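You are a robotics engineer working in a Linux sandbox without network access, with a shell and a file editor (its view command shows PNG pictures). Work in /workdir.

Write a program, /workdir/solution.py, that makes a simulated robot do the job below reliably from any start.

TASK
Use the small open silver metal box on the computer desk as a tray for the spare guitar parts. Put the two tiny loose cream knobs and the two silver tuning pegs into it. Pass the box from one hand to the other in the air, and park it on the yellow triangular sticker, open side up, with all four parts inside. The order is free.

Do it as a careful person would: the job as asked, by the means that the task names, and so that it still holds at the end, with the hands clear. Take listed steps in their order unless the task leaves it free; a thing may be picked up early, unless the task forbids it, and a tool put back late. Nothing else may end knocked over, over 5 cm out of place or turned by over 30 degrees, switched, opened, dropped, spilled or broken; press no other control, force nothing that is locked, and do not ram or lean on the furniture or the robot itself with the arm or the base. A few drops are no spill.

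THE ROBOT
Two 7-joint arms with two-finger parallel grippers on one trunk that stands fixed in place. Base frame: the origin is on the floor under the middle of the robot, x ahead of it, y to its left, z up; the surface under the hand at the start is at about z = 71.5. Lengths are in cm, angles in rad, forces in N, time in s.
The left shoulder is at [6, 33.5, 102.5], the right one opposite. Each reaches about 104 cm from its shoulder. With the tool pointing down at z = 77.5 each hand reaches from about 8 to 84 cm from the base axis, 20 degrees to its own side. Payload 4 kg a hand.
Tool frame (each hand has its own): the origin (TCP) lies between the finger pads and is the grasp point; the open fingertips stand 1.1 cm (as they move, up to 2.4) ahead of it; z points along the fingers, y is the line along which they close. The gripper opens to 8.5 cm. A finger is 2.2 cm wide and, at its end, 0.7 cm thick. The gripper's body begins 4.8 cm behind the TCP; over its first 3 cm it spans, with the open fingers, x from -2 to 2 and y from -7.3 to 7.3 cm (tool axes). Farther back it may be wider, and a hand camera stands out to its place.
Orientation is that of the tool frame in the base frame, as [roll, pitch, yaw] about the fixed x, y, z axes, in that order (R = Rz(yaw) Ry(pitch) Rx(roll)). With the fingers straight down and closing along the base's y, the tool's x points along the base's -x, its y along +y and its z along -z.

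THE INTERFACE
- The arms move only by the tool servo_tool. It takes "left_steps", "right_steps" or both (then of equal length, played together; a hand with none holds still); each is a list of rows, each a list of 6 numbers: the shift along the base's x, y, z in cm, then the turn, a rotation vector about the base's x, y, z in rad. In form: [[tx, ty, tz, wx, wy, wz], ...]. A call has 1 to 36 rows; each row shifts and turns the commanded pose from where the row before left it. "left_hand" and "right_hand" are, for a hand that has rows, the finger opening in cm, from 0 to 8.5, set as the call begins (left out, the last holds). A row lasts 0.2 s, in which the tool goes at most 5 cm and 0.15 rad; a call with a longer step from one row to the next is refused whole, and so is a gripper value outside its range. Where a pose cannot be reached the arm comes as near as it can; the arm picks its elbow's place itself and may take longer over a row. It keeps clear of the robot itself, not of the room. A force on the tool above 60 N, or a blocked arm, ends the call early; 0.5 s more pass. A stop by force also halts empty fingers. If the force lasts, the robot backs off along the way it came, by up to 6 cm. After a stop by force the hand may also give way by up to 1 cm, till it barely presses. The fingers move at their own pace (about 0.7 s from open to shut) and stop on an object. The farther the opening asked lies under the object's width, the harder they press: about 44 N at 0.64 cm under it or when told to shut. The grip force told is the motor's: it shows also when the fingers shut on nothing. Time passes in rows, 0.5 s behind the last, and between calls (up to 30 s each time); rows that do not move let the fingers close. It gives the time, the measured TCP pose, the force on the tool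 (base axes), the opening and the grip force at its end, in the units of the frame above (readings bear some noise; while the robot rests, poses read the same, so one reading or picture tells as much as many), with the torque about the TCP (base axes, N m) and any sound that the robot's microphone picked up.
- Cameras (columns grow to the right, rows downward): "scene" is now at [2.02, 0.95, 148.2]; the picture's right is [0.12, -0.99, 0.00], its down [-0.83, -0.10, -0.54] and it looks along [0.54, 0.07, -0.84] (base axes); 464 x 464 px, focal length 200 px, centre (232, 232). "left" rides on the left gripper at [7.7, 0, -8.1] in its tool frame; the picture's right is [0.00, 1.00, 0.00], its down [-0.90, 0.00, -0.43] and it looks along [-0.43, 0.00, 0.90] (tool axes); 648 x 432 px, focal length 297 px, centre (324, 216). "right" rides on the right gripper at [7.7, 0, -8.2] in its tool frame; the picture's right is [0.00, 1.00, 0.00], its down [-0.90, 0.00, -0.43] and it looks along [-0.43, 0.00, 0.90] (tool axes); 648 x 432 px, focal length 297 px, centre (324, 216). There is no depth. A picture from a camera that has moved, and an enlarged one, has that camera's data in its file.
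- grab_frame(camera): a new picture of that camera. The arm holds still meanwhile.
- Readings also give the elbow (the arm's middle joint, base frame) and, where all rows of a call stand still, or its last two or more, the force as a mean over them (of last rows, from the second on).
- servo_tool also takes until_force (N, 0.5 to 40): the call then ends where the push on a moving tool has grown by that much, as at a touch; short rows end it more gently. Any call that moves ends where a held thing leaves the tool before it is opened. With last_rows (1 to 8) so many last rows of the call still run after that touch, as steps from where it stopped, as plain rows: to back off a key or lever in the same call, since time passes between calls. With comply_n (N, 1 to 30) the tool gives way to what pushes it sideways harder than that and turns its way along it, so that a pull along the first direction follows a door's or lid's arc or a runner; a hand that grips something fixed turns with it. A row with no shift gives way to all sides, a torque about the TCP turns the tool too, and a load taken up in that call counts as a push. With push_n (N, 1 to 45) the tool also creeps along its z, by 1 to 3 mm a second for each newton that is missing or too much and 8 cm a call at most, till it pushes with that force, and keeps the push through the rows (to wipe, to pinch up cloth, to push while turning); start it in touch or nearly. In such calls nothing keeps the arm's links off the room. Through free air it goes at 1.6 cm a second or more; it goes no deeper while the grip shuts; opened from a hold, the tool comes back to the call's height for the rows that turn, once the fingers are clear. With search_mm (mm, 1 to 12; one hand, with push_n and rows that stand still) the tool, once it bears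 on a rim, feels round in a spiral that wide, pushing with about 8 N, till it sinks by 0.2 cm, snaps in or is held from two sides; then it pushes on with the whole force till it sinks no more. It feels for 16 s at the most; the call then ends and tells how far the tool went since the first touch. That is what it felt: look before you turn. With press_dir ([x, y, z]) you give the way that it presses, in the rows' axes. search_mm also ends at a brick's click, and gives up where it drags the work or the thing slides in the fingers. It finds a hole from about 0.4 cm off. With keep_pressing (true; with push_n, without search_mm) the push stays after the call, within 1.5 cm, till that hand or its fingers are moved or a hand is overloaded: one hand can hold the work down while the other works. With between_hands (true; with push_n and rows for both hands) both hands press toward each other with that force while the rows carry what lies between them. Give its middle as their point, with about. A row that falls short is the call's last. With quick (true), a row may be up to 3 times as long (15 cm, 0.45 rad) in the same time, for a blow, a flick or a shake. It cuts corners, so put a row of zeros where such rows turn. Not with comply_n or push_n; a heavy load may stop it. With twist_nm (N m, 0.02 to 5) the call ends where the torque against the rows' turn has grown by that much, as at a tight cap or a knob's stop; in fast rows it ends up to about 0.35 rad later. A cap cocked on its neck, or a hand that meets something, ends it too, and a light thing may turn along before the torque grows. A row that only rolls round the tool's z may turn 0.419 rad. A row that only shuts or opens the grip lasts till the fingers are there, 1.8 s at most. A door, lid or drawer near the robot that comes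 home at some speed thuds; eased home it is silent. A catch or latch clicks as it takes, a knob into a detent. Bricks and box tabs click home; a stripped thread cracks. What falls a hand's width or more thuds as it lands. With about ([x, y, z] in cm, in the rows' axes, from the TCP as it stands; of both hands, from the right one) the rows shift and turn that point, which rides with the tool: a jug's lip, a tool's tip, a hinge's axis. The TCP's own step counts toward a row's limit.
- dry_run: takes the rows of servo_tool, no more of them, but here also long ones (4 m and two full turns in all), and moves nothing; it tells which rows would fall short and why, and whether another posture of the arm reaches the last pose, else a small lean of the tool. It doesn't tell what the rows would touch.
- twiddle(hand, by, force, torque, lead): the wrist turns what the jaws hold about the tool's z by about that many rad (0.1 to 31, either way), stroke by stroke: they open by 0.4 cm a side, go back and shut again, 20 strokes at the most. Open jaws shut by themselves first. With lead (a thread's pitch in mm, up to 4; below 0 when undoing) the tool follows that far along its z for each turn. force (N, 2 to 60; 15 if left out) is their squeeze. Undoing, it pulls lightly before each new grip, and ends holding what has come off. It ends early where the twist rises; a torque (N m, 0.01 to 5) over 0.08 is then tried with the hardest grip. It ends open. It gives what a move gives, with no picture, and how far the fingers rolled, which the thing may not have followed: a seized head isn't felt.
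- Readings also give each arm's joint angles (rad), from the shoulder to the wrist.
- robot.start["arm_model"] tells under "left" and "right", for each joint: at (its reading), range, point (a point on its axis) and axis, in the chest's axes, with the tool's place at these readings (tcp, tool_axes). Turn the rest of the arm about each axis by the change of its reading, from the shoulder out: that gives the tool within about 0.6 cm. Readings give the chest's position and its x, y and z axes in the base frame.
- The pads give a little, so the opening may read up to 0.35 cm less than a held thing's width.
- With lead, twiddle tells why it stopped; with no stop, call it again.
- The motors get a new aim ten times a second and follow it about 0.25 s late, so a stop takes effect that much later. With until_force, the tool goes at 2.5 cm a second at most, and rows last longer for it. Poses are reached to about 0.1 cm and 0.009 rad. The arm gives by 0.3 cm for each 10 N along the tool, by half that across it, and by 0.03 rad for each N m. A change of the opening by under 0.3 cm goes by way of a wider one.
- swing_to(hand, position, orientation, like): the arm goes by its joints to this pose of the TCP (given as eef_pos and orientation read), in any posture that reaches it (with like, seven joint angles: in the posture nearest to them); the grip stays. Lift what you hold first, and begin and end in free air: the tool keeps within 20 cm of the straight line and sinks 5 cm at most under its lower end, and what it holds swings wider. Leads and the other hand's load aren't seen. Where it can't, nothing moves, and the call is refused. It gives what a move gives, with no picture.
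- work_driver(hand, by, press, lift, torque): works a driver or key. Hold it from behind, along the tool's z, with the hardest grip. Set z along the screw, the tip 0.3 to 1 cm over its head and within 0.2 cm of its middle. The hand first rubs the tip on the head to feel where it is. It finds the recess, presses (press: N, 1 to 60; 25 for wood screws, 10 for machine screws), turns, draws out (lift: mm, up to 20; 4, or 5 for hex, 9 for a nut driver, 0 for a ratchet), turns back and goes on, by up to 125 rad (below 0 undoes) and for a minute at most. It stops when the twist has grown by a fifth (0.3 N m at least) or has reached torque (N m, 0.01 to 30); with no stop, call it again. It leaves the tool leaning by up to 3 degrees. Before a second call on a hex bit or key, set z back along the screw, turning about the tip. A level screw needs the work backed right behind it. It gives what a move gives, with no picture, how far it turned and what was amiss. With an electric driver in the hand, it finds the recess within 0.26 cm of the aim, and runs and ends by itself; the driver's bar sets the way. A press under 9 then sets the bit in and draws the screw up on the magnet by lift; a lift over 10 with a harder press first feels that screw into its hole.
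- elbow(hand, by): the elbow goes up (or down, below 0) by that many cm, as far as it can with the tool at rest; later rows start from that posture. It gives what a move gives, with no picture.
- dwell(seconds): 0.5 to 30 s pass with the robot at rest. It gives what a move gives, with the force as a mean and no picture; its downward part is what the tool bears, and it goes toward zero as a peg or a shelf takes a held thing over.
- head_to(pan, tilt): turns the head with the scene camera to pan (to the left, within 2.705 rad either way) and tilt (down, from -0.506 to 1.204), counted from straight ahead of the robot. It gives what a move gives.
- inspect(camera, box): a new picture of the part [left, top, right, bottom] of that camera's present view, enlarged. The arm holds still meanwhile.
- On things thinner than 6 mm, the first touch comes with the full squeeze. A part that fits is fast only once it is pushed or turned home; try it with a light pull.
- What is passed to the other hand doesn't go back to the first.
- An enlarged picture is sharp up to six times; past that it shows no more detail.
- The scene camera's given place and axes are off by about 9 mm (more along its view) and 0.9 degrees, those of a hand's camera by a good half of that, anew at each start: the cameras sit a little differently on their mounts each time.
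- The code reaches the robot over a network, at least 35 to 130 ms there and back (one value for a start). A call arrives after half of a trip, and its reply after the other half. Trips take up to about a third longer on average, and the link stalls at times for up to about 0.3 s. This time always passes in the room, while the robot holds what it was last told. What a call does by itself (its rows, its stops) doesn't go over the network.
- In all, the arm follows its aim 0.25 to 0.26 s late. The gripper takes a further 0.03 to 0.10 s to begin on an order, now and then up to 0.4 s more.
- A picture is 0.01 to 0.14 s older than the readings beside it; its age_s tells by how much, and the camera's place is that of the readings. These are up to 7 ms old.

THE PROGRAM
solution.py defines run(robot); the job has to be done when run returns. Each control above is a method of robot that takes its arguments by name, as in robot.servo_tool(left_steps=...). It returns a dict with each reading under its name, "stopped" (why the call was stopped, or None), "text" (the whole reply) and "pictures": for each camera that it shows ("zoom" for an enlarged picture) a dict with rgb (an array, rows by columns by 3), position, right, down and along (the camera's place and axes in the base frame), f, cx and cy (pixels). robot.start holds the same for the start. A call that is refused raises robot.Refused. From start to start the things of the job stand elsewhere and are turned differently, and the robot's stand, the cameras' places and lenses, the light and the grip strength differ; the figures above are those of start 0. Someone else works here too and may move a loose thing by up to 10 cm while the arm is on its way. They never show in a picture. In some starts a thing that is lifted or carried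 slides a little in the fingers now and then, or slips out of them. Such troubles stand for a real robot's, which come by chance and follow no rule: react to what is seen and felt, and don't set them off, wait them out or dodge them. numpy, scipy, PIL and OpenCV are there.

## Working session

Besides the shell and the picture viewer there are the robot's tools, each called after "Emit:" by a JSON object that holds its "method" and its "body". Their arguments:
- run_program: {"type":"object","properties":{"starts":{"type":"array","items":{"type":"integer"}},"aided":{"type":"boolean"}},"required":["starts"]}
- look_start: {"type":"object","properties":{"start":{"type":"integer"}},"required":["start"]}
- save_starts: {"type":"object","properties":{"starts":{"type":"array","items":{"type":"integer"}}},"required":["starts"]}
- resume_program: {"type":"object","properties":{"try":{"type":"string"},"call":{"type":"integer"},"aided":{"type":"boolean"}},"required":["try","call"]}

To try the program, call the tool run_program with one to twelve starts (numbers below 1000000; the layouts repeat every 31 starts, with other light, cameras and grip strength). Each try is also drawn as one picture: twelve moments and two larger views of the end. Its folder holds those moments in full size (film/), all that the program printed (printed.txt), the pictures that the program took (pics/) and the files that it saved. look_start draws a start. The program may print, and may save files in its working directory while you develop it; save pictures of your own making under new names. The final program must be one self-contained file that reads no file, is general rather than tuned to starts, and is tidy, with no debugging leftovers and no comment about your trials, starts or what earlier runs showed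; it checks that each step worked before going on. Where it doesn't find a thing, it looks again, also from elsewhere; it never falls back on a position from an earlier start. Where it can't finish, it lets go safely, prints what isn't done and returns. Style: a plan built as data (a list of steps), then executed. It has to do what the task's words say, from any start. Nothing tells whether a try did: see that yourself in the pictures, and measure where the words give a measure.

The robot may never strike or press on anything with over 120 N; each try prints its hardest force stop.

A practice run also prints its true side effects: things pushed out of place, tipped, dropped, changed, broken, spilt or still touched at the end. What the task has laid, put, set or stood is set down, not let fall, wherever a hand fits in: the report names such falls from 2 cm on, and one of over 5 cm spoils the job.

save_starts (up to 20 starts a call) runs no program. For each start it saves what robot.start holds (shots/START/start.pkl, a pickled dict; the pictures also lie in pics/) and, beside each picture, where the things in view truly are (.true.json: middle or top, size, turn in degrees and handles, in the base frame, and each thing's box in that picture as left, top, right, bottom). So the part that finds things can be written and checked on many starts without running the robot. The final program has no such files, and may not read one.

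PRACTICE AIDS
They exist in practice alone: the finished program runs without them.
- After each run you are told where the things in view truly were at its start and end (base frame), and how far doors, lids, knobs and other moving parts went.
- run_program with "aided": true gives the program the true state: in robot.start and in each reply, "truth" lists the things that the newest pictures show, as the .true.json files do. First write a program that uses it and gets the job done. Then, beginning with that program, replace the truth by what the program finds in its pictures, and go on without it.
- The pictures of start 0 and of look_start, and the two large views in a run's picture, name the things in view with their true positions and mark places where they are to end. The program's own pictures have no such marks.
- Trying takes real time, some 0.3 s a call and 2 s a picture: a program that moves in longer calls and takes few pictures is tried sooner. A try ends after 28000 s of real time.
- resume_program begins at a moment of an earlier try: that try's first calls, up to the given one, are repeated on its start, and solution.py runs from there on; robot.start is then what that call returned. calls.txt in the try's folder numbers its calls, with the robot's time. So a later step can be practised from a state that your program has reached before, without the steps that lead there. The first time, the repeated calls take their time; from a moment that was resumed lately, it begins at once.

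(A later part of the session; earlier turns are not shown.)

Emit:
{"method": "run_program", "body": {"starts": [137,138,139,140,141,142,143,144,145,146,147,148]}}

```text
start 137: the program ran to its end; ended at 556 s after 212 calls; force stops 0; side effects: none; picture: runs/027_start137/film.png
truly, at the start (base frame, cm): spare guitar knob middle [70.3, -34.4, 82.3], turned -90.0 degrees; open pedal shell middle [45.2, 7.9, 73.3], turned 175.0 degrees; spare guitar knob middle [69.8, -36.1, 82.3], turned -90.0 degrees; spare tuning peg middle [47.3, 23.7, 73.0], turned -91.0 degrees; spare tuning peg middle [42.2, -25.7, 73.0], turned 80.0 degrees; triangle sticker middle [44.9, 35.1, 71.5], turned 175.0 degrees; wireless microphone middle [48.2, -0.4, 91.1], turned -90.0 degrees; soda can middle [67.2, -50.5, 85.1], turned -95.0 degrees; microphone stand middle [48.0, -39.7, 88.7], turned -90.0 degrees; space key middle [61.4, 14.5, 73.5], slid to -0.0 (shut 0.0, open 0.3); alt key middle [61.1, 21.3, 73.6], slid to -0.0 (shut 0.0, open 0.3); letter v key middle [63.1, 16.6, 73.7], slid to -0.0 (shut 0.0, open 0.3); letter b key middle [63.2, 14.8, 73.7], slid to -0.0 (shut 0.0, open 0.3); function key middle [61.0, 23.6, 73.6], slid to -0.0 (shut 0.0, open 0.3); letter c key middle [63.0, 18.4, 73.7], slid to -0.0 (shut 0.0, open 0.3); second alt key middle [61.6, 7.7, 73.5], slid to -0.0 (shut 0.0, open 0.3)
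truly, at the end (base frame, cm): spare guitar knob middle [47.3, 40.5, 72.9], turned 43.0 degrees; open pedal shell middle [45.4, 36.8, 73.4], turned 151.0 degrees; spare guitar knob middle [46.2, 38.3, 72.9], turned 10.0 degrees; spare tuning peg middle [43.9, 33.8, 73.5], turned -39.0 degrees; spare tuning peg middle [45.1, 36.5, 73.5], turned 141.0 degrees; triangle sticker middle [44.9, 35.1, 71.5], turned 175.0 degrees; mug middle [58.0, 60.0, 80.7], turned -90.0 degrees; string packet middle [47.0, 69.0, 76.3], turned -73.0 degrees; control key middle [60.9, 25.9, 73.6], slid to -0.0 (shut 0.0, open 0.3); function key middle [61.0, 23.6, 73.6], slid to -0.0 (shut 0.0, open 0.3); microphone boom middle [49.1, -23.3, 95.0], turned to -0.0 degrees (shut 0.0, open 40.0); shift key middle [62.8, 25.0, 73.7], slid to -0.0 (shut 0.0, open 0.3); alt key middle [61.1, 21.3, 73.6], slid to -0.0 (shut 0.0, open 0.3); caps lock key middle [64.6, 25.5, 73.8], slid to -0.0 (shut 0.0, open 0.3); letter z key middle [62.9, 22.1, 73.7], slid to -0.0 (shut 0.0, open 0.3); tab key middle [66.4, 25.8, 74.0], slid to -0.0 (shut 0.0, open 0.3)
truly, parts that move: space key slides from 0 (shut) to 3 (open) mm: -0 at the start, -0 to -0 on the way, -0 at the end; alt key slides from 0 (shut) to 3 (open) mm: -0 at the start, -0 to -0 on the way, -0 at the end; letter v key slides from 0 (shut) to 3 (open) mm: -0 at the start, -0 to -0 on the way, -0 at the end; letter b key slides from 0 (shut) to 3 (open) mm: -0 at the start, -0 to -0 on the way, -0 at the end; function key slides from 0 (shut) to 3 (open) mm: -0 at the start, -0 to -0 on the way, -0 at the end; letter c key slides from 0 (shut) to 3 (open) mm: -0 at the start, -0 to -0 on the way, -0 at the end; second alt key slides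 from 0 (shut) to 3 (open) mm: -0 at the start, -0 to -0 on the way, -0 at the end; aerial receiver power button slides from 0 (shut) to 2 (open) mm: -0 at the start, -0 to -0 on the way, -0 at the end
the box stands on the sticker with all four parts in it
cpu 176 sim 555.5

start 138: the program ran to its end; ended at 507 s after 216 calls; force stops 0; side effects: none; picture: runs/027_start138/film.png
truly, at the start (base frame, cm): spare guitar knob middle [70.3, -34.4, 82.3], turned -90.0 degrees; open pedal shell middle [46.0, -1.2, 73.3], turned -2.0 degrees; spare guitar knob middle [69.8, -36.1, 82.3], turned -90.0 degrees; spare tuning peg middle [49.8, 22.8, 73.0], turned -111.0 degrees; spare tuning peg middle [48.9, -20.5, 73.0], turned -101.0 degrees; triangle sticker middle [55.1, 33.2, 71.5], turned -90.0 degrees; wireless microphone middle [48.2, -0.4, 91.1], turned -90.0 degrees; space key middle [61.4, 14.5, 73.5], slid to -0.0 (shut 0.0, open 0.3); second alt key middle [61.6, 7.7, 73.5], slid to -0.0 (shut 0.0, open 0.3); alt key middle [61.1, 21.3, 73.6], slid to -0.0 (shut 0.0, open 0.3); letter b key middle [63.2, 14.8, 73.7], slid to -0.0 (shut 0.0, open 0.3); microphone boom middle [49.1, -23.3, 95.0], turned to -0.0 degrees (shut 0.0, open 40.0); letter n key middle [63.2, 13.0, 73.7], slid to -0.0 (shut 0.0, open 0.3); letter v key middle [63.1, 16.6, 73.7], slid to -0.0 (shut 0.0, open 0.3); letter m key middle [63.3, 11.1, 73.7], slid to -0.0 (shut 0.0, open 0.3); letter c key middle [63.0, 18.4, 73.7], slid to -0.0 (shut 0.0, open 0.3)
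truly, at the end (base frame, cm): spare guitar knob middle [56.0, 36.3, 72.9], turned 33.0 degrees; open pedal shell middle [53.7, 33.0, 73.4], turned 144.0 degrees; spare guitar knob middle [54.6, 34.2, 72.9], turned 6.0 degrees; spare tuning peg middle [51.9, 30.6, 73.5], turned -33.0 degrees; spare tuning peg middle [53.0, 32.9, 73.5], turned 149.0 degrees; triangle sticker middle [55.1, 33.2, 71.5], turned -90.0 degrees; mug middle [58.0, 60.0, 80.7], turned -90.0 degrees; control key middle [60.9, 25.9, 73.6], slid to -0.0 (shut 0.0, open 0.3); function key middle [61.0, 23.6, 73.6], slid to -0.0 (shut 0.0, open 0.3); shift key middle [62.8, 25.0, 73.7], slid to -0.0 (shut 0.0, open 0.3); caps lock key middle [64.6, 25.5, 73.8], slid to -0.0 (shut 0.0, open 0.3); alt key middle [61.1, 21.3, 73.6], slid to -0.0 (shut 0.0, open 0.3); letter z key middle [62.9, 22.1, 73.7], slid to -0.0 (shut 0.0, open 0.3); tab key middle [66.4, 25.8, 74.0], slid to -0.0 (shut 0.0, open 0.3); letter a key middle [64.7, 23.0, 73.8], slid to -0.0 (shut 0.0, open 0.3); letter x key middle [62.9, 20.2, 73.7], slid to -0.0 (shut 0.0, open 0.3)
truly, parts that move: space key slides from 0 (shut) to 3 (open) mm: -0 at the start, -0 to -0 on the way, -0 at the end; second alt key slides from 0 (shut) to 3 (open) mm: -0 at the start, -0 to -0 on the way, -0 at the end; alt key slides from 0 (shut) to 3 (open) mm: -0 at the start, -0 to -0 on the way, -0 at the end; letter b key slides from 0 (shut) to 3 (open) mm: -0 at the start, -0 to -0 on the way, -0 at the end; microphone boom turns from 0 (shut) to 40 (open) degrees: -0 at the start, -0 to -0 on the way, -0 at the end; letter n key slides from 0 (shut) to 3 (open) mm: -0 at the start, -0 to -0 on the way, -0 at the end; letter v key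 slides from 0 (shut) to 3 (open) mm: -0 at the start, -0 to -0 on the way, -0 at the end; letter m key slides from 0 (shut) to 3 (open) mm: -0 at the start, -0 to -0 on the way, -0 at the end
the box stands on the sticker with all four parts in it
cpu 157 sim 506.9

start 139: the program ran to its end; ended at 493 s after 213 calls; force stops 0; side effects: none; picture: runs/027_start139/film.png
truly, at the start (base frame, cm): spare guitar knob middle [70.3, -34.4, 82.3], turned -90.0 degrees; open pedal shell middle [47.7, 7.4, 73.3], turned -179.0 degrees; spare guitar knob middle [69.8, -36.1, 82.3], turned -90.0 degrees; spare tuning peg middle [43.6, 18.8, 73.0], turned 18.0 degrees; spare tuning peg middle [44.4, -14.8, 73.0], turned -7.0 degrees; triangle sticker middle [47.5, 34.2, 71.5], turned 152.0 degrees; wireless microphone middle [48.2, -0.4, 91.1], turned -90.0 degrees; microphone stand middle [48.0, -39.7, 88.7], turned -90.0 degrees; microphone boom middle [49.1, -23.3, 95.0], turned to -0.0 degrees (shut 0.0, open 40.0); alt key middle [61.1, 21.3, 73.6], slid to -0.0 (shut 0.0, open 0.3); function key middle [61.0, 23.6, 73.6], slid to -0.0 (shut 0.0, open 0.3); space key middle [61.4, 14.5, 73.5], slid to -0.0 (shut 0.0, open 0.3); control key middle [60.9, 25.9, 73.6], slid to -0.0 (shut 0.0, open 0.3); letter x key middle [62.9, 20.2, 73.7], slid to -0.0 (shut 0.0, open 0.3); letter c key middle [63.0, 18.4, 73.7], slid to -0.0 (shut 0.0, open 0.3); letter z key middle [62.9, 22.1, 73.7], slid to -0.0 (shut 0.0, open 0.3)
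truly, at the end (base frame, cm): spare guitar knob middle [50.4, 39.0, 72.9], turned 40.0 degrees; open pedal shell middle [48.4, 35.4, 73.4], turned 148.0 degrees; spare guitar knob middle [49.2, 36.8, 72.9], turned 9.0 degrees; spare tuning peg middle [47.0, 32.8, 73.5], turned 165.0 degrees; spare tuning peg middle [48.5, 35.0, 73.5], turned 151.0 degrees; triangle sticker middle [47.5, 34.2, 71.5], turned 152.0 degrees; mug middle [58.0, 60.0, 80.7], turned -90.0 degrees; string packet middle [47.0, 69.0, 76.3], turned -73.0 degrees; control key middle [60.9, 25.9, 73.6], slid to -0.0 (shut 0.0, open 0.3); function key middle [61.0, 23.6, 73.6], slid to -0.0 (shut 0.0, open 0.3); shift key middle [62.8, 25.0, 73.7], slid to -0.0 (shut 0.0, open 0.3); alt key middle [61.1, 21.3, 73.6], slid to -0.0 (shut 0.0, open 0.3); caps lock key middle [64.6, 25.5, 73.8], slid to -0.0 (shut 0.0, open 0.3); letter z key middle [62.9, 22.1, 73.7], slid to -0.0 (shut 0.0, open 0.3); tab key middle [66.4, 25.8, 74.0], slid to -0.0 (shut 0.0, open 0.3); letter a key middle [64.7, 23.0, 73.8], slid to -0.0 (shut 0.0, open 0.3)
truly, parts that move: microphone boom turns from 0 (shut) to 40 (open) degrees: -0 at the start, -0 to -0 on the way, -0 at the end; alt key slides from 0 (shut) to 3 (open) mm: -0 at the start, -0 to -0 on the way, -0 at the end; function key slides from 0 (shut) to 3 (open) mm: -0 at the start, -0 to -0 on the way, -0 at the end; space key slides from 0 (shut) to 3 (open) mm: -0 at the start, -0 to -0 on the way, -0 at the end; control key slides from 0 (shut) to 3 (open) mm: -0 at the start, -0 to -0 on the way, -0 at the end; letter x key slides from 0 (shut) to 3 (open) mm: -0 at the start, -0 to -0 on the way, -0 at the end; letter c key slides from 0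 (shut) to 3 (open) mm: -0 at the start, -0 to -0 on the way, -0 at the end; letter z key slides from 0 (shut) to 3 (open) mm: -0 at the start, -0 to -0 on the way, -0 at the end
the box stands on the sticker with all four parts in it
cpu 130 sim 493.2

start 140: the program ran to its end; ended at 508 s after 217 calls; force stops 0; side effects: none; picture: runs/027_start140/film.png
truly, at the start (base frame, cm): spare guitar knob middle [80.3, -24.4, 82.3], turned -90.0 degrees; open pedal shell middle [58.7, 12.8, 73.3], turned -175.0 degrees; spare guitar knob middle [79.8, -26.0, 82.3], turned -90.0 degrees; spare tuning peg middle [61.4, 26.8, 73.0], turned -68.0 degrees; spare tuning peg middle [61.0, -2.9, 73.0], turned -137.0 degrees; triangle sticker middle [55.6, 40.8, 71.5], turned -2.0 degrees; wireless microphone middle [58.2, 9.6, 91.1], turned -90.0 degrees; microphone boom middle [59.1, -13.3, 95.0], turned to -0.0 degrees (shut 0.0, open 40.0); microphone stand middle [58.0, -29.7, 88.7], turned -90.0 degrees; space key middle [71.3, 24.5, 73.5], slid to -0.0 (shut 0.0, open 0.3); second alt key middle [71.6, 17.7, 73.5], slid to -0.0 (shut 0.0, open 0.3); system key middle [71.7, 15.4, 73.5], slid to -0.0 (shut 0.0, open 0.3); menu key middle [71.8, 13.1, 73.5], slid to -0.0 (shut 0.0, open 0.3); letter m key middle [73.3, 21.2, 73.7], slid to -0.0 (shut 0.0, open 0.3); letter n key middle [73.2, 23.0, 73.7], slid to -0.0 (shut 0.0, open 0.3); comma key middle [73.4, 19.3, 73.7], slid to -0.0 (shut 0.0, open 0.3)
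truly, at the end (base frame, cm): spare guitar knob middle [57.5, 42.7, 72.9], turned 27.0 degrees; open pedal shell middle [55.4, 39.5, 73.4], turned 146.0 degrees; spare guitar knob middle [56.3, 41.0, 72.9], turned 7.0 degrees; spare tuning peg middle [53.4, 36.7, 73.5], turned -37.0 degrees; spare tuning peg middle [55.0, 39.0, 73.5], turned 148.0 degrees; triangle sticker middle [55.6, 40.8, 71.5], turned -2.0 degrees; control key middle [70.9, 35.9, 73.6], slid to -0.0 (shut 0.0, open 0.3); function key middle [71.0, 33.6, 73.6], slid to -0.0 (shut 0.0, open 0.3); shift key middle [72.8, 35.0, 73.7], slid to -0.0 (shut 0.0, open 0.3); alt key middle [71.1, 31.3, 73.6], slid to -0.0 (shut 0.0, open 0.3); letter z key middle [72.9, 32.1, 73.7], slid to -0.0 (shut 0.0, open 0.3); caps lock key middle [74.6, 35.5, 73.8], slid to -0.0 (shut 0.0, open 0.3); mug middle [68.0, 70.0, 80.7], turned -90.0 degrees; letter x key middle [72.9, 30.3, 73.7], slid to -0.0 (shut 0.0, open 0.3); letter a key middle [74.7, 33.0, 73.8], slid to -0.0 (shut 0.0, open 0.3); wireless microphone middle [58.2, 9.6, 91.1], turned -90.0 degrees
truly, parts that move: microphone boom turns from 0 (shut) to 40 (open) degrees: -0 at the start, -0 to -0 on the way, -0 at the end; space key slides from 0 (shut) to 3 (open) mm: -0 at the start, -0 to -0 on the way, -0 at the end; second alt key slides from 0 (shut) to 3 (open) mm: -0 at the start, -0 to -0 on the way, -0 at the end; system key slides from 0 (shut) to 3 (open) mm: -0 at the start, -0 to -0 on the way, -0 at the end; menu key slides from 0 (shut) to 3 (open) mm: -0 at the start, -0 to -0 on the way, -0 at the end; letter m key slides from 0 (shut) to 3 (open) mm: -0 at the start, -0 to -0 on the way, -0 at the end; letter n key slides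 from 0 (shut) to 3 (open) mm: -0 at the start, -0 to -0 on the way, -0 at the end; comma key slides from 0 (shut) to 3 (open) mm: -0 at the start, -0 to -0 on the way, -0 at the end
the box stands on the sticker with all four parts in it
cpu 173 sim 506.0

start 141: the program ran to its end; ended at 487 s after 205 calls; force stops 0; side effects: none; picture: runs/027_start141/film.png
truly, at the start (base frame, cm): spare guitar knob middle [70.3, -34.4, 82.3], turned -90.0 degrees; open pedal shell middle [46.3, 8.7, 73.3], turned 24.0 degrees; spare tuning peg middle [42.4, 19.1, 73.0], turned -104.0 degrees; spare tuning peg middle [44.1, -4.7, 73.0], turned -69.0 degrees; triangle sticker middle [47.8, 29.3, 71.5], turned 173.0 degrees; wireless microphone middle [48.2, -0.4, 91.1], turned -90.0 degrees; space key middle [61.4, 14.5, 73.5], slid to -0.0 (shut 0.0, open 0.3); second alt key middle [61.6, 7.7, 73.5], slid to -0.0 (shut 0.0, open 0.3); soda can middle [67.2, -50.5, 85.1], turned -95.0 degrees; alt key middle [61.1, 21.3, 73.6], slid to -0.0 (shut 0.0, open 0.3); letter b key middle [63.2, 14.8, 73.7], slid to -0.0 (shut 0.0, open 0.3); letter n key middle [63.2, 13.0, 73.7], slid to -0.0 (shut 0.0, open 0.3); letter v key middle [63.1, 16.6, 73.7], slid to -0.0 (shut 0.0, open 0.3); letter m key middle [63.3, 11.1, 73.7], slid to -0.0 (shut 0.0, open 0.3); system key middle [61.7, 5.4, 73.5], slid to -0.0 (shut 0.0, open 0.3); letter c key middle [63.0, 18.4, 73.7], slid to -0.0 (shut 0.0, open 0.3)
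truly, at the end (base frame, cm): spare guitar knob middle [50.3, 34.2, 72.9], turned 37.0 degrees; open pedal shell middle [48.1, 30.7, 73.4], turned -33.0 degrees; spare guitar knob middle [49.0, 32.2, 72.9], turned 9.0 degrees; spare tuning peg middle [46.3, 28.3, 73.5], turned 178.0 degrees; spare tuning peg middle [47.9, 30.4, 73.5], turned 164.0 degrees; triangle sticker middle [47.8, 29.3, 71.5], turned 173.0 degrees; control key middle [60.9, 25.9, 73.6], slid to -0.0 (shut 0.0, open 0.3); function key middle [61.0, 23.6, 73.6], slid to -0.0 (shut 0.0, open 0.3); shift key middle [62.8, 25.0, 73.7], slid to -0.0 (shut 0.0, open 0.3); mug middle [58.0, 60.0, 80.7], turned -90.0 degrees; alt key middle [61.1, 21.3, 73.6], slid to -0.0 (shut 0.0, open 0.3); caps lock key middle [64.6, 25.5, 73.8], slid to -0.0 (shut 0.0, open 0.3); letter z key middle [62.9, 22.1, 73.7], slid to -0.0 (shut 0.0, open 0.3); letter a key middle [64.7, 23.0, 73.8], slid to -0.0 (shut 0.0, open 0.3); letter x key middle [62.9, 20.2, 73.7], slid to -0.0 (shut 0.0, open 0.3); tab key middle [66.4, 25.8, 74.0], slid to -0.0 (shut 0.0, open 0.3)
truly, parts that move: space key slides from 0 (shut) to 3 (open) mm: -0 at the start, -0 to -0 on the way, -0 at the end; second alt key slides from 0 (shut) to 3 (open) mm: -0 at the start, -0 to -0 on the way, -0 at the end; alt key slides from 0 (shut) to 3 (open) mm: -0 at the start, -0 to -0 on the way, -0 at the end; letter b key slides from 0 (shut) to 3 (open) mm: -0 at the start, -0 to -0 on the way, -0 at the end; letter n key slides from 0 (shut) to 3 (open) mm: -0 at the start, -0 to -0 on the way, -0 at the end; letter v key slides from 0 (shut) to 3 (open) mm: -0 at the start, -0 to -0 on the way, -0 at the end; letter m key slides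 from 0 (shut) to 3 (open) mm: -0 at the start, -0 to -0 on the way, -0 at the end; system key slides from 0 (shut) to 3 (open) mm: -0 at the start, -0 to -0 on the way, -0 at the end
the box stands on the sticker with all four parts in it
cpu 131 sim 486.8

start 142: the program ran to its end; ended at 478 s after 194 calls; force stops 0; side effects: none; picture: runs/027_start142/film.png
truly, at the start (base frame, cm): spare guitar knob middle [70.3, -34.4, 82.3], turned -90.0 degrees; open pedal shell middle [46.6, 15.6, 73.3], turned -81.0 degrees; spare guitar knob middle [69.8, -36.1, 82.3], turned -90.0 degrees; spare tuning peg middle [50.0, 22.9, 73.0], turned 154.0 degrees; spare tuning peg middle [45.6, -0.9, 73.0], turned 175.0 degrees; triangle sticker middle [55.1, 33.2, 71.5], turned -90.0 degrees; microphone boom middle [49.1, -23.3, 95.0], turned to -0.0 degrees (shut 0.0, open 40.0); wireless microphone middle [48.2, -0.4, 91.1], turned -90.0 degrees; square monitor screen middle [76.4, -32.3, 100.8], turned to -0.1 degrees (shut -2.0, open 15.0); guitar pick middle [64.7, -23.0, 80.1], turned 10.0 degrees; guitar pick middle [67.1, -20.1, 80.1], turned -70.0 degrees; microphone stand middle [48.0, -39.7, 88.7], turned -90.0 degrees; headphones middle [80.2, -27.2, 108.7], turned -126.0 degrees; square monitor power button middle [66.4, -43.4, 87.1], slid to -0.0 (shut 0.0, open 0.2); pen cap middle [68.7, -31.8, 80.4], turned -36.0 degrees; guitar pick middle [63.5, -39.8, 80.1], turned -20.0 degrees
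truly, at the end (base frame, cm): spare guitar knob middle [56.0, 36.3, 72.9], turned 34.0 degrees; open pedal shell middle [53.6, 33.0, 73.4], turned -36.0 degrees; spare guitar knob middle [54.6, 34.5, 72.9], turned 6.0 degrees; spare tuning peg middle [51.9, 30.3, 73.5], turned 170.0 degrees; spare tuning peg middle [53.4, 32.4, 73.5], turned -25.0 degrees; triangle sticker middle [55.1, 33.2, 71.5], turned -90.0 degrees; mug middle [58.0, 60.0, 80.7], turned -90.0 degrees; control key middle [60.9, 25.9, 73.6], slid to -0.0 (shut 0.0, open 0.3); function key middle [61.0, 23.6, 73.6], slid to -0.0 (shut 0.0, open 0.3); shift key middle [62.8, 25.0, 73.7], slid to -0.0 (shut 0.0, open 0.3); caps lock key middle [64.6, 25.5, 73.8], slid to -0.0 (shut 0.0, open 0.3); alt key middle [61.1, 21.3, 73.6], slid to -0.0 (shut 0.0, open 0.3); letter z key middle [62.9, 22.1, 73.7], slid to -0.0 (shut 0.0, open 0.3); tab key middle [66.4, 25.8, 74.0], slid to -0.0 (shut 0.0, open 0.3); letter a key middle [64.7, 23.0, 73.8], slid to -0.0 (shut 0.0, open 0.3); letter x key middle [62.9, 20.2, 73.7], slid to -0.0 (shut 0.0, open 0.3)
truly, parts that move: microphone boom turns from 0 (shut) to 40 (open) degrees: -0 at the start, -0 to -0 on the way, -0 at the end; square monitor screen turns from -2 (shut) to 15 (open) degrees: -0.1 at the start, -0.2 to -0.1 on the way, -0.2 at the end; square monitor power button slides from 0 (shut) to 2 (open) mm: -0 at the start, -0 to -0 on the way, -0 at the end; control key slides from 0 (shut) to 3 (open) mm: -0 at the start, -0 to -0 on the way, -0 at the end; function key slides from 0 (shut) to 3 (open) mm: -0 at the start, -0 to -0 on the way, -0 at the end; alt key slides from 0 (shut) to 3 (open) mm: -0 at the start, -0 to -0 on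 the way, -0 at the end; shift key slides from 0 (shut) to 3 (open) mm: -0 at the start, -0 to -0 on the way, -0 at the end; letter z key slides from 0 (shut) to 3 (open) mm: -0 at the start, -0 to -0 on the way, -0 at the end
the box stands on the sticker with all four parts in it
cpu 179 sim 477.9

start 143: the program ran to its end; ended at 798 s after 311 calls; force stops 0; side effects: none; picture: runs/027_start143/film.png
truly, at the start (base frame, cm): spare guitar knob middle [70.3, -34.4, 82.3], turned -90.0 degrees; open pedal shell middle [45.4, -4.4, 73.3], turned 63.0 degrees; spare guitar knob middle [69.8, -36.0, 82.3], turned -90.0 degrees; spare tuning peg middle [52.5, 21.2, 73.0], turned -11.0 degrees; spare tuning peg middle [51.8, -15.4, 73.0], turned 135.0 degrees; triangle sticker middle [47.2, 32.0, 71.5], turned -81.0 degrees; wireless microphone middle [48.2, -0.4, 91.1], turned -90.0 degrees; microphone boom middle [49.1, -23.3, 95.0], turned to -0.0 degrees (shut 0.0, open 40.0); space key middle [61.3, 14.5, 73.5], slid to -0.0 (shut 0.0, open 0.3); second alt key middle [61.6, 7.7, 73.5], slid to -0.0 (shut 0.0, open 0.3); system key middle [61.7, 5.4, 73.5], slid to -0.0 (shut 0.0, open 0.3); letter n key middle [63.2, 13.0, 73.7], slid to -0.0 (shut 0.0, open 0.3); letter m key middle [63.3, 11.2, 73.7], slid to -0.0 (shut 0.0, open 0.3); letter b key middle [63.2, 14.8, 73.7], slid to -0.0 (shut 0.0, open 0.3); comma key middle [63.4, 9.3, 73.7], slid to -0.0 (shut 0.0, open 0.3); letter v key middle [63.1, 16.6, 73.7], slid to -0.0 (shut 0.0, open 0.3)
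truly, at the end (base frame, cm): spare guitar knob middle [48.0, 35.4, 72.9], turned 36.0 degrees; open pedal shell middle [46.3, 32.1, 73.4], turned -32.0 degrees; spare guitar knob middle [47.7, 33.8, 72.9], turned 12.0 degrees; spare tuning peg middle [46.1, 33.4, 74.4], turned 46.0 degrees; spare tuning peg middle [45.5, 30.1, 73.5], turned 37.0 degrees; triangle sticker middle [47.2, 32.0, 71.5], turned -81.0 degrees; microphone boom middle [49.1, -23.3, 95.0], turned to -0.0 degrees (shut 0.0, open 40.0); microphone stand middle [48.0, -39.7, 88.7], turned -90.0 degrees
truly, parts that move: microphone boom turns from 0 (shut) to 40 (open) degrees: -0 at the start, -0 to -0 on the way, -0 at the end; space key slides from 0 (shut) to 3 (open) mm: -0 at the start, -0 to -0 on the way, -0 at the end; second alt key slides from 0 (shut) to 3 (open) mm: -0 at the start, -0 to -0 on the way, -0 at the end; system key slides from 0 (shut) to 3 (open) mm: -0 at the start, -0 to -0 on the way, -0 at the end; letter n key slides from 0 (shut) to 3 (open) mm: -0 at the start, -0 to -0 on the way, -0 at the end; letter m key slides from 0 (shut) to 3 (open) mm: -0 at the start, -0 to -0 on the way, -0 at the end; letter b key slides from 0 (shut) to 3 (open) mm: -0 at the start, -0 to -0 on the way, -0 at the end; comma key slides from 0 (shut) to 3 (open) mm: -0 at the start, -0 to -0 on the way, -0 at the end
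trouble in 'put the first peg into the box': the left hand shut to 0.03 cm at the peg
trouble in 'put the second peg into the box': the peg was stopped above the box's floor
trouble in 'put the second peg into the box': the peg was stopped above the box's floor
the box stands on the sticker with all four parts in it
cpu 294 sim 797.7

start 144: the program ran to its end; ended at 726 s after 280 calls; force stops 0; side effects: none; picture: runs/027_start144/film.png
truly, at the start (base frame, cm): spare guitar knob middle [65.3, -29.4, 82.3], turned -90.0 degrees; open pedal shell middle [43.4, -0.2, 73.3], turned -39.0 degrees; spare guitar knob middle [64.8, -31.1, 82.3], turned -90.0 degrees; spare tuning peg middle [47.6, 27.7, 73.0], turned 23.0 degrees; spare tuning peg middle [46.3, -10.4, 73.0], turned 32.0 degrees; triangle sticker middle [43.3, 37.0, 71.5], turned 169.0 degrees; wireless microphone middle [43.2, 4.6, 91.1], turned -90.0 degrees; microphone boom middle [44.1, -18.3, 95.0], turned to -0.0 degrees (shut 0.0, open 40.0); microphone stand middle [43.0, -34.7, 88.7], turned -90.0 degrees; soda can middle [62.2, -45.5, 85.1], turned -95.0 degrees; second alt key middle [56.6, 12.7, 73.5], slid to -0.0 (shut 0.0, open 0.3); space key middle [56.4, 19.5, 73.5], slid to -0.0 (shut 0.0, open 0.3); system key middle [56.7, 10.4, 73.5], slid to -0.0 (shut 0.0, open 0.3); letter m key middle [58.3, 16.1, 73.7], slid to -0.0 (shut 0.0, open 0.3); comma key middle [58.4, 14.3, 73.7], slid to -0.0 (shut 0.0, open 0.3); letter n key middle [58.2, 18.0, 73.7], slid to -0.0 (shut 0.0, open 0.3)
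truly, at the end (base frame, cm): spare guitar knob middle [45.2, 41.0, 72.9], turned 40.0 degrees; open pedal shell middle [43.4, 37.7, 73.4], turned -28.0 degrees; spare guitar knob middle [44.3, 38.9, 72.9], turned 13.0 degrees; spare tuning peg middle [42.2, 34.7, 73.5], turned 160.0 degrees; spare tuning peg middle [43.0, 36.7, 73.5], turned -15.0 degrees; triangle sticker middle [43.3, 37.0, 71.5], turned 169.0 degrees; mug middle [53.0, 65.0, 80.7], turned -90.0 degrees; control key middle [55.9, 30.9, 73.6], slid to -0.0 (shut 0.0, open 0.3); function key middle [56.0, 28.6, 73.6], slid to -0.0 (shut 0.0, open 0.3); shift key middle [57.8, 30.0, 73.7], slid to -0.0 (shut 0.0, open 0.3); alt key middle [56.1, 26.3, 73.6], slid to -0.0 (shut 0.0, open 0.3); caps lock key middle [59.6, 30.5, 73.8], slid to -0.0 (shut 0.0, open 0.3); letter z key middle [57.9, 27.1, 73.7], slid to -0.0 (shut 0.0, open 0.3); string packet middle [42.0, 74.0, 76.3], turned -73.0 degrees; letter a key middle [59.7, 28.0, 73.8], slid to -0.0 (shut 0.0, open 0.3); tab key middle [61.4, 30.8, 74.0], slid to -0.0 (shut 0.0, open 0.3)
truly, parts that move: microphone boom turns from 0 (shut) to 40 (open) degrees: -0 at the start, -0 to -0 on the way, -0 at the end; second alt key slides from 0 (shut) to 3 (open) mm: -0 at the start, -0 to -0 on the way, -0 at the end; space key slides from 0 (shut) to 3 (open) mm: -0 at the start, -0 to -0 on the way, -0 at the end; system key slides from 0 (shut) to 3 (open) mm: -0 at the start, -0 to -0 on the way, -0 at the end; letter m key slides from 0 (shut) to 3 (open) mm: -0 at the start, -0 to -0 on the way, -0 at the end; comma key slides from 0 (shut) to 3 (open) mm: -0 at the start, -0 to -0 on the way, -0 at the end; letter n key slides from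 0 (shut) to 3 (open) mm: -0 at the start, -0 to -0 on the way, -0 at the end; letter b key slides from 0 (shut) to 3 (open) mm: -0 at the start, -0 to -0 on the way, -0 at the end
trouble in 'put the second peg into the box': the peg does not stay in place
trouble in 'put the second peg into the box': the peg does not stay in place
trouble in 'put the second peg into the box': the peg slipped out of the left hand
the box stands on the sticker with all four parts in it
cpu 261 sim 724.5

start 145: the program ran to its end; ended at 448 s after 204 calls; force stops 0; side effects: none; picture: runs/027_start145/film.png
truly, at the start (base frame, cm): spare guitar knob middle [65.3, -34.4, 82.3], turned -90.0 degrees; open pedal shell middle [42.8, 17.2, 73.3], turned -122.0 degrees; spare guitar knob middle [64.8, -36.1, 82.3], turned -90.0 degrees; spare tuning peg middle [36.8, 4.3, 73.0], turned 83.0 degrees; spare tuning peg middle [45.7, -6.1, 73.0], turned -171.0 degrees; triangle sticker middle [42.4, 33.1, 71.5], turned 1.0 degrees; microphone boom middle [44.1, -23.3, 95.0], turned to -0.0 degrees (shut 0.0, open 40.0); wireless microphone middle [43.2, -0.4, 91.1], turned -90.0 degrees; square monitor screen middle [71.4, -32.3, 100.8], turned to -0.1 degrees (shut -2.0, open 15.0); headphones middle [75.2, -27.2, 108.7], turned -126.0 degrees; space key middle [56.4, 14.5, 73.5], slid to -0.0 (shut 0.0, open 0.3); letter c key middle [58.0, 18.4, 73.7], slid to -0.0 (shut 0.0, open 0.3); letter v key middle [58.1, 16.6, 73.7], slid to -0.0 (shut 0.0, open 0.3); alt key middle [56.1, 21.3, 73.6], slid to -0.0 (shut 0.0, open 0.3); letter x key middle [57.9, 20.2, 73.7], slid to -0.0 (shut 0.0, open 0.3); letter b key middle [58.2, 14.8, 73.7], slid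 to -0.0 (shut 0.0, open 0.3)
truly, at the end (base frame, cm): spare guitar knob middle [44.1, 35.7, 72.9], turned 42.0 degrees; open pedal shell middle [42.1, 31.9, 73.4], turned 151.0 degrees; spare guitar knob middle [42.9, 33.6, 72.9], turned 13.0 degrees; spare tuning peg middle [40.7, 29.6, 73.5], turned -162.0 degrees; spare tuning peg middle [41.8, 32.0, 73.5], turned 169.0 degrees; triangle sticker middle [42.4, 33.1, 71.5], turned 1.0 degrees; control key middle [55.9, 25.9, 73.6], slid to -0.0 (shut 0.0, open 0.3); mug middle [53.0, 60.0, 80.7], turned -90.0 degrees; function key middle [56.0, 23.6, 73.6], slid to -0.0 (shut 0.0, open 0.3); microphone boom middle [44.1, -23.3, 95.0], turned to -0.0 degrees (shut 0.0, open 40.0); shift key middle [57.8, 25.0, 73.7], slid to -0.0 (shut 0.0, open 0.3); alt key middle [56.1, 21.3, 73.6], slid to -0.0 (shut 0.0, open 0.3); caps lock key middle [59.6, 25.5, 73.8], slid to -0.0 (shut 0.0, open 0.3); letter z key middle [57.9, 22.1, 73.7], slid to -0.0 (shut 0.0, open 0.3); string packet middle [42.0, 69.0, 76.3], turned -73.0 degrees; letter a key middle [59.7, 23.0, 73.8], slid to -0.0 (shut 0.0, open 0.3)
truly, parts that move: microphone boom turns from 0 (shut) to 40 (open) degrees: -0 at the start, -0 to -0 on the way, -0 at the end; square monitor screen turns from -2 (shut) to 15 (open) degrees: -0.1 at the start, -0.1 to -0.1 on the way, -0.1 at the end; space key slides from 0 (shut) to 3 (open) mm: -0 at the start, -0 to -0 on the way, -0 at the end; letter c key slides from 0 (shut) to 3 (open) mm: -0 at the start, -0 to -0 on the way, -0 at the end; letter v key slides from 0 (shut) to 3 (open) mm: -0 at the start, -0 to -0 on the way, -0 at the end; alt key slides from 0 (shut) to 3 (open) mm: -0 at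 the start, -0 to -0 on the way, -0 at the end; letter x key slides from 0 (shut) to 3 (open) mm: -0 at the start, -0 to -0 on the way, -0 at the end; letter b key slides from 0 (shut) to 3 (open) mm: -0 at the start, -0 to -0 on the way, -0 at the end
the box stands on the sticker with all four parts in it
cpu 133 sim 447.9

start 146: the program ran to its end; ended at 480 s after 205 calls; force stops 0; side effects: none; picture: runs/027_start146/film.png
truly, at the start (base frame, cm): open pedal shell middle [44.3, 20.7, 73.3], turned -11.0 degrees; spare tuning peg middle [52.4, 20.4, 73.0], turned 41.0 degrees; spare tuning peg middle [46.0, -0.3, 73.0], turned 107.0 degrees; triangle sticker middle [55.1, 33.2, 71.5], turned -90.0 degrees; microphone boom middle [49.1, -23.3, 95.0], turned to -0.0 degrees (shut 0.0, open 40.0); wireless microphone middle [48.2, -0.4, 91.1], turned -90.0 degrees; guitar pick middle [64.7, -23.0, 80.1], turned 10.0 degrees; guitar pick middle [67.1, -20.1, 80.1], turned -70.0 degrees; square monitor screen middle [76.4, -32.3, 100.8], turned to -0.1 degrees (shut -2.0, open 15.0); pen cap middle [68.7, -31.8, 80.4], turned -36.0 degrees; ballpoint pen middle [71.5, -28.0, 80.4], turned -36.0 degrees; keypad enter key middle [63.3, -13.0, 73.5], slid to -0.0 (shut 0.0, open 0.3); keypad period key middle [62.3, -11.2, 73.5], slid to -0.0 (shut 0.0, open 0.3); keypad three key middle [64.1, -11.1, 73.6], slid to -0.0 (shut 0.0, open 0.3); keypad zero key middle [62.2, -8.5, 73.5], slid to -0.0 (shut 0.0, open 0.3); microphone stand middle [48.0, -39.7, 88.7], turned -90.0 degrees
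truly, at the end (base frame, cm): spare guitar knob middle [56.6, 37.1, 72.9], turned 35.0 degrees; open pedal shell middle [54.1, 33.5, 73.4], turned 146.0 degrees; spare guitar knob middle [55.0, 35.0, 72.9], turned 8.0 degrees; spare tuning peg middle [52.3, 30.8, 73.5], turned 167.0 degrees; spare tuning peg middle [53.2, 33.1, 73.5], turned 148.0 degrees; triangle sticker middle [55.1, 33.2, 71.5], turned -90.0 degrees; mug middle [58.0, 60.0, 80.7], turned -90.0 degrees; control key middle [60.9, 25.9, 73.6], slid to -0.0 (shut 0.0, open 0.3); function key middle [61.0, 23.6, 73.6], slid to -0.0 (shut 0.0, open 0.3); shift key middle [62.8, 25.0, 73.7], slid to -0.0 (shut 0.0, open 0.3); caps lock key middle [64.6, 25.5, 73.8], slid to -0.0 (shut 0.0, open 0.3); alt key middle [61.1, 21.3, 73.6], slid to -0.0 (shut 0.0, open 0.3); letter z key middle [62.9, 22.1, 73.7], slid to -0.0 (shut 0.0, open 0.3); tab key middle [66.4, 25.8, 74.0], slid to -0.0 (shut 0.0, open 0.3); letter a key middle [64.7, 23.0, 73.8], slid to -0.0 (shut 0.0, open 0.3); letter x key middle [62.9, 20.2, 73.7], slid to -0.0 (shut 0.0, open 0.3)
truly, parts that move: microphone boom turns from 0 (shut) to 40 (open) degrees: -0 at the start, -0 to -0 on the way, -0 at the end; square monitor screen turns from -2 (shut) to 15 (open) degrees: -0.1 at the start, -0.2 to -0.1 on the way, -0.2 at the end; keypad enter key slides from 0 (shut) to 3 (open) mm: -0 at the start, -0 to -0 on the way, -0 at the end; keypad period key slides from 0 (shut) to 3 (open) mm: -0 at the start, -0 to -0 on the way, -0 at the end; keypad three key slides from 0 (shut) to 3 (open) mm: -0 at the start, -0 to -0 on the way, -0 at the end; keypad zero key slides from 0 (shut) to 3 (open) mm: -0 at the start, -0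 to -0 on the way, -0 at the end; square monitor power button slides from 0 (shut) to 2 (open) mm: -0 at the start, -0 to -0 on the way, -0 at the end; control key slides from 0 (shut) to 3 (open) mm: -0 at the start, -0 to -0 on the way, -0 at the end
the box stands on the sticker with all four parts in it
cpu 173 sim 476.9

start 147: the program ran to its end; ended at 467 s after 203 calls; force stops 0; side effects: none; picture: runs/027_start147/film.png
truly, at the start (base frame, cm): spare guitar knob middle [60.3, -34.4, 82.3], turned -90.0 degrees; open pedal shell middle [40.3, 12.9, 73.3], turned -172.0 degrees; spare guitar knob middle [59.8, -36.0, 82.3], turned -90.0 degrees; spare tuning peg middle [36.4, 24.8, 73.0], turned -32.0 degrees; spare tuning peg middle [37.9, -2.8, 73.0], turned -43.0 degrees; triangle sticker middle [45.1, 33.2, 71.5], turned -90.0 degrees; microphone boom middle [39.1, -23.3, 95.0], turned to -0.0 degrees (shut 0.0, open 40.0); wireless microphone middle [38.2, -0.4, 91.1], turned -90.0 degrees; square monitor screen middle [66.4, -32.3, 100.8], turned to -0.1 degrees (shut -2.0, open 15.0); guitar pick middle [54.7, -23.0, 80.1], turned 10.0 degrees; guitar pick middle [57.1, -20.1, 80.1], turned -70.0 degrees; ballpoint pen middle [61.5, -28.0, 80.4], turned -36.0 degrees; pen cap middle [58.7, -31.7, 80.4], turned -36.0 degrees; space key middle [51.3, 14.5, 73.5], slid to -0.0 (shut 0.0, open 0.3); keypad enter key middle [53.3, -13.0, 73.5], slid to -0.0 (shut 0.0, open 0.3); keypad period key middle [52.3, -11.2, 73.5], slid to -0.0 (shut 0.0, open 0.3)
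truly, at the end (base frame, cm): spare guitar knob middle [46.3, 36.1, 72.9], turned 30.0 degrees; open pedal shell middle [43.9, 33.2, 73.4], turned -39.0 degrees; spare guitar knob middle [44.8, 34.3, 72.9], turned 1.0 degrees; spare tuning peg middle [41.5, 30.6, 73.5], turned -37.0 degrees; spare tuning peg middle [43.4, 32.5, 73.5], turned 146.0 degrees; triangle sticker middle [45.1, 33.2, 71.5], turned -90.0 degrees; mug middle [48.0, 60.0, 80.7], turned -90.0 degrees; control key middle [50.9, 25.9, 73.6], slid to -0.0 (shut 0.0, open 0.3); function key middle [51.0, 23.6, 73.6], slid to -0.0 (shut 0.0, open 0.3); shift key middle [52.8, 25.0, 73.7], slid to -0.0 (shut 0.0, open 0.3); caps lock key middle [54.6, 25.5, 73.8], slid to -0.0 (shut 0.0, open 0.3); alt key middle [51.1, 21.3, 73.6], slid to -0.0 (shut 0.0, open 0.3); letter z key middle [52.9, 22.1, 73.7], slid to -0.0 (shut 0.0, open 0.3); microphone boom middle [39.1, -23.3, 95.0], turned to -0.0 degrees (shut 0.0, open 40.0); tab key middle [56.4, 25.8, 74.0], slid to -0.0 (shut 0.0, open 0.3); letter a key middle [54.7, 23.0, 73.8], slid to -0.0 (shut 0.0, open 0.3)
truly, parts that move: microphone boom turns from 0 (shut) to 40 (open) degrees: -0 at the start, -0 to -0 on the way, -0 at the end; square monitor screen turns from -2 (shut) to 15 (open) degrees: -0.1 at the start, -0.1 to -0.1 on the way, -0.1 at the end; space key slides from 0 (shut) to 3 (open) mm: -0 at the start, -0 to -0 on the way, -0 at the end; keypad enter key slides from 0 (shut) to 3 (open) mm: -0 at the start, -0 to -0 on the way, -0 at the end; keypad period key slides from 0 (shut) to 3 (open) mm: -0 at the start, -0 to -0 on the way, -0 at the end; keypad three key slides from 0 (shut) to 3 (open) mm: -0 at the start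, -0 to -0 on the way, -0 at the end; square monitor power button slides from 0 (shut) to 2 (open) mm: -0 at the start, -0 to -0 on the way, -0 at the end; wide monitor screen turns from -2 (shut) to 15 (open) degrees: -0.1 at the start, -0.1 to -0.1 on the way, -0.1 at the end
the box stands on the sticker with all four parts in it
cpu 130 sim 465.9

start 148: the program ran to its end; ended at 538 s after 221 calls; force stops 0; side effects: none; picture: runs/027_start148/film.png
truly, at the start (base frame, cm): spare guitar knob middle [70.3, -34.4, 82.3], turned -90.0 degrees; open pedal shell middle [48.5, -8.9, 73.3], turned -19.0 degrees; spare guitar knob middle [69.8, -36.1, 82.3], turned -90.0 degrees; spare tuning peg middle [46.9, 22.4, 73.0], turned -34.0 degrees; spare tuning peg middle [51.7, -21.9, 73.0], turned -127.0 degrees; triangle sticker middle [44.2, 33.3, 71.5], turned -89.0 degrees; microphone boom middle [49.1, -23.3, 95.0], turned to -0.0 degrees (shut 0.0, open 40.0); wireless microphone middle [48.2, -0.4, 91.1], turned -90.0 degrees; microphone stand middle [48.0, -39.7, 88.7], turned -90.0 degrees; square monitor screen middle [76.4, -32.3, 100.8], turned to -0.1 degrees (shut -2.0, open 15.0); square monitor power button middle [66.4, -43.4, 87.1], slid to -0.0 (shut 0.0, open 0.2); guitar pick middle [63.5, -39.8, 80.1], turned -20.0 degrees; headphones middle [80.2, -27.2, 108.7], turned -126.0 degrees; guitar pick middle [64.7, -23.0, 80.1], turned 10.0 degrees; pen cap middle [68.7, -31.8, 80.4], turned -36.0 degrees; soda can middle [67.2, -50.5, 85.1], turned -95.0 degrees
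truly, at the end (base frame, cm): spare guitar knob middle [44.5, 36.5, 72.9], turned 41.0 degrees; open pedal shell middle [42.5, 32.8, 73.4], turned -29.0 degrees; spare guitar knob middle [43.2, 34.2, 72.9], turned 14.0 degrees; spare tuning peg middle [41.1, 29.9, 73.5], turned -34.0 degrees; spare tuning peg middle [41.9, 32.0, 73.5], turned -33.0 degrees; triangle sticker middle [44.2, 33.3, 71.5], turned -89.0 degrees; mug middle [58.0, 60.0, 80.7], turned -90.0 degrees; control key middle [60.9, 25.9, 73.6], slid to -0.0 (shut 0.0, open 0.3); function key middle [61.0, 23.6, 73.6], slid to -0.0 (shut 0.0, open 0.3); string packet middle [47.0, 69.0, 76.3], turned -73.0 degrees; microphone boom middle [49.1, -23.3, 95.0], turned to -0.0 degrees (shut 0.0, open 40.0); shift key middle [62.8, 25.0, 73.7], slid to -0.0 (shut 0.0, open 0.3); alt key middle [61.1, 21.3, 73.6], slid to -0.0 (shut 0.0, open 0.3); caps lock key middle [64.6, 25.5, 73.8], slid to -0.0 (shut 0.0, open 0.3); letter z key middle [62.9, 22.1, 73.7], slid to -0.0 (shut 0.0, open 0.3); letter x key middle [62.9, 20.2, 73.7], slid to -0.0 (shut 0.0, open 0.3)
truly, parts that move: microphone boom turns from 0 (shut) to 40 (open) degrees: -0 at the start, -0 to -0 on the way, -0 at the end; square monitor screen turns from -2 (shut) to 15 (open) degrees: -0.1 at the start, -0.2 to -0.1 on the way, -0.2 at the end; square monitor power button slides from 0 (shut) to 2 (open) mm: -0 at the start, -0 to -0 on the way, -0 at the end; second alt key slides from 0 (shut) to 3 (open) mm: -0 at the start, -0 to -0 on the way, -0 at the end; system key slides from 0 (shut) to 3 (open) mm: -0 at the start, -0 to -0 on the way, -0 at the end; menu key slides from 0 (shut) to 3 (open) mm: -0 at the start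, -0 to -0 on the way, -0 at the end; space key slides from 0 (shut) to 3 (open) mm: -0 at the start, -0 to -0 on the way, -0 at the end; comma key slides from 0 (shut) to 3 (open) mm: -0 at the start, -0 to -0 on the way, -0 at the end
trouble in 'pass the box from the right hand to the left': the box has slid in the right hand
the box stands on the sticker with all four parts in it
cpu 178 sim 537.4
```

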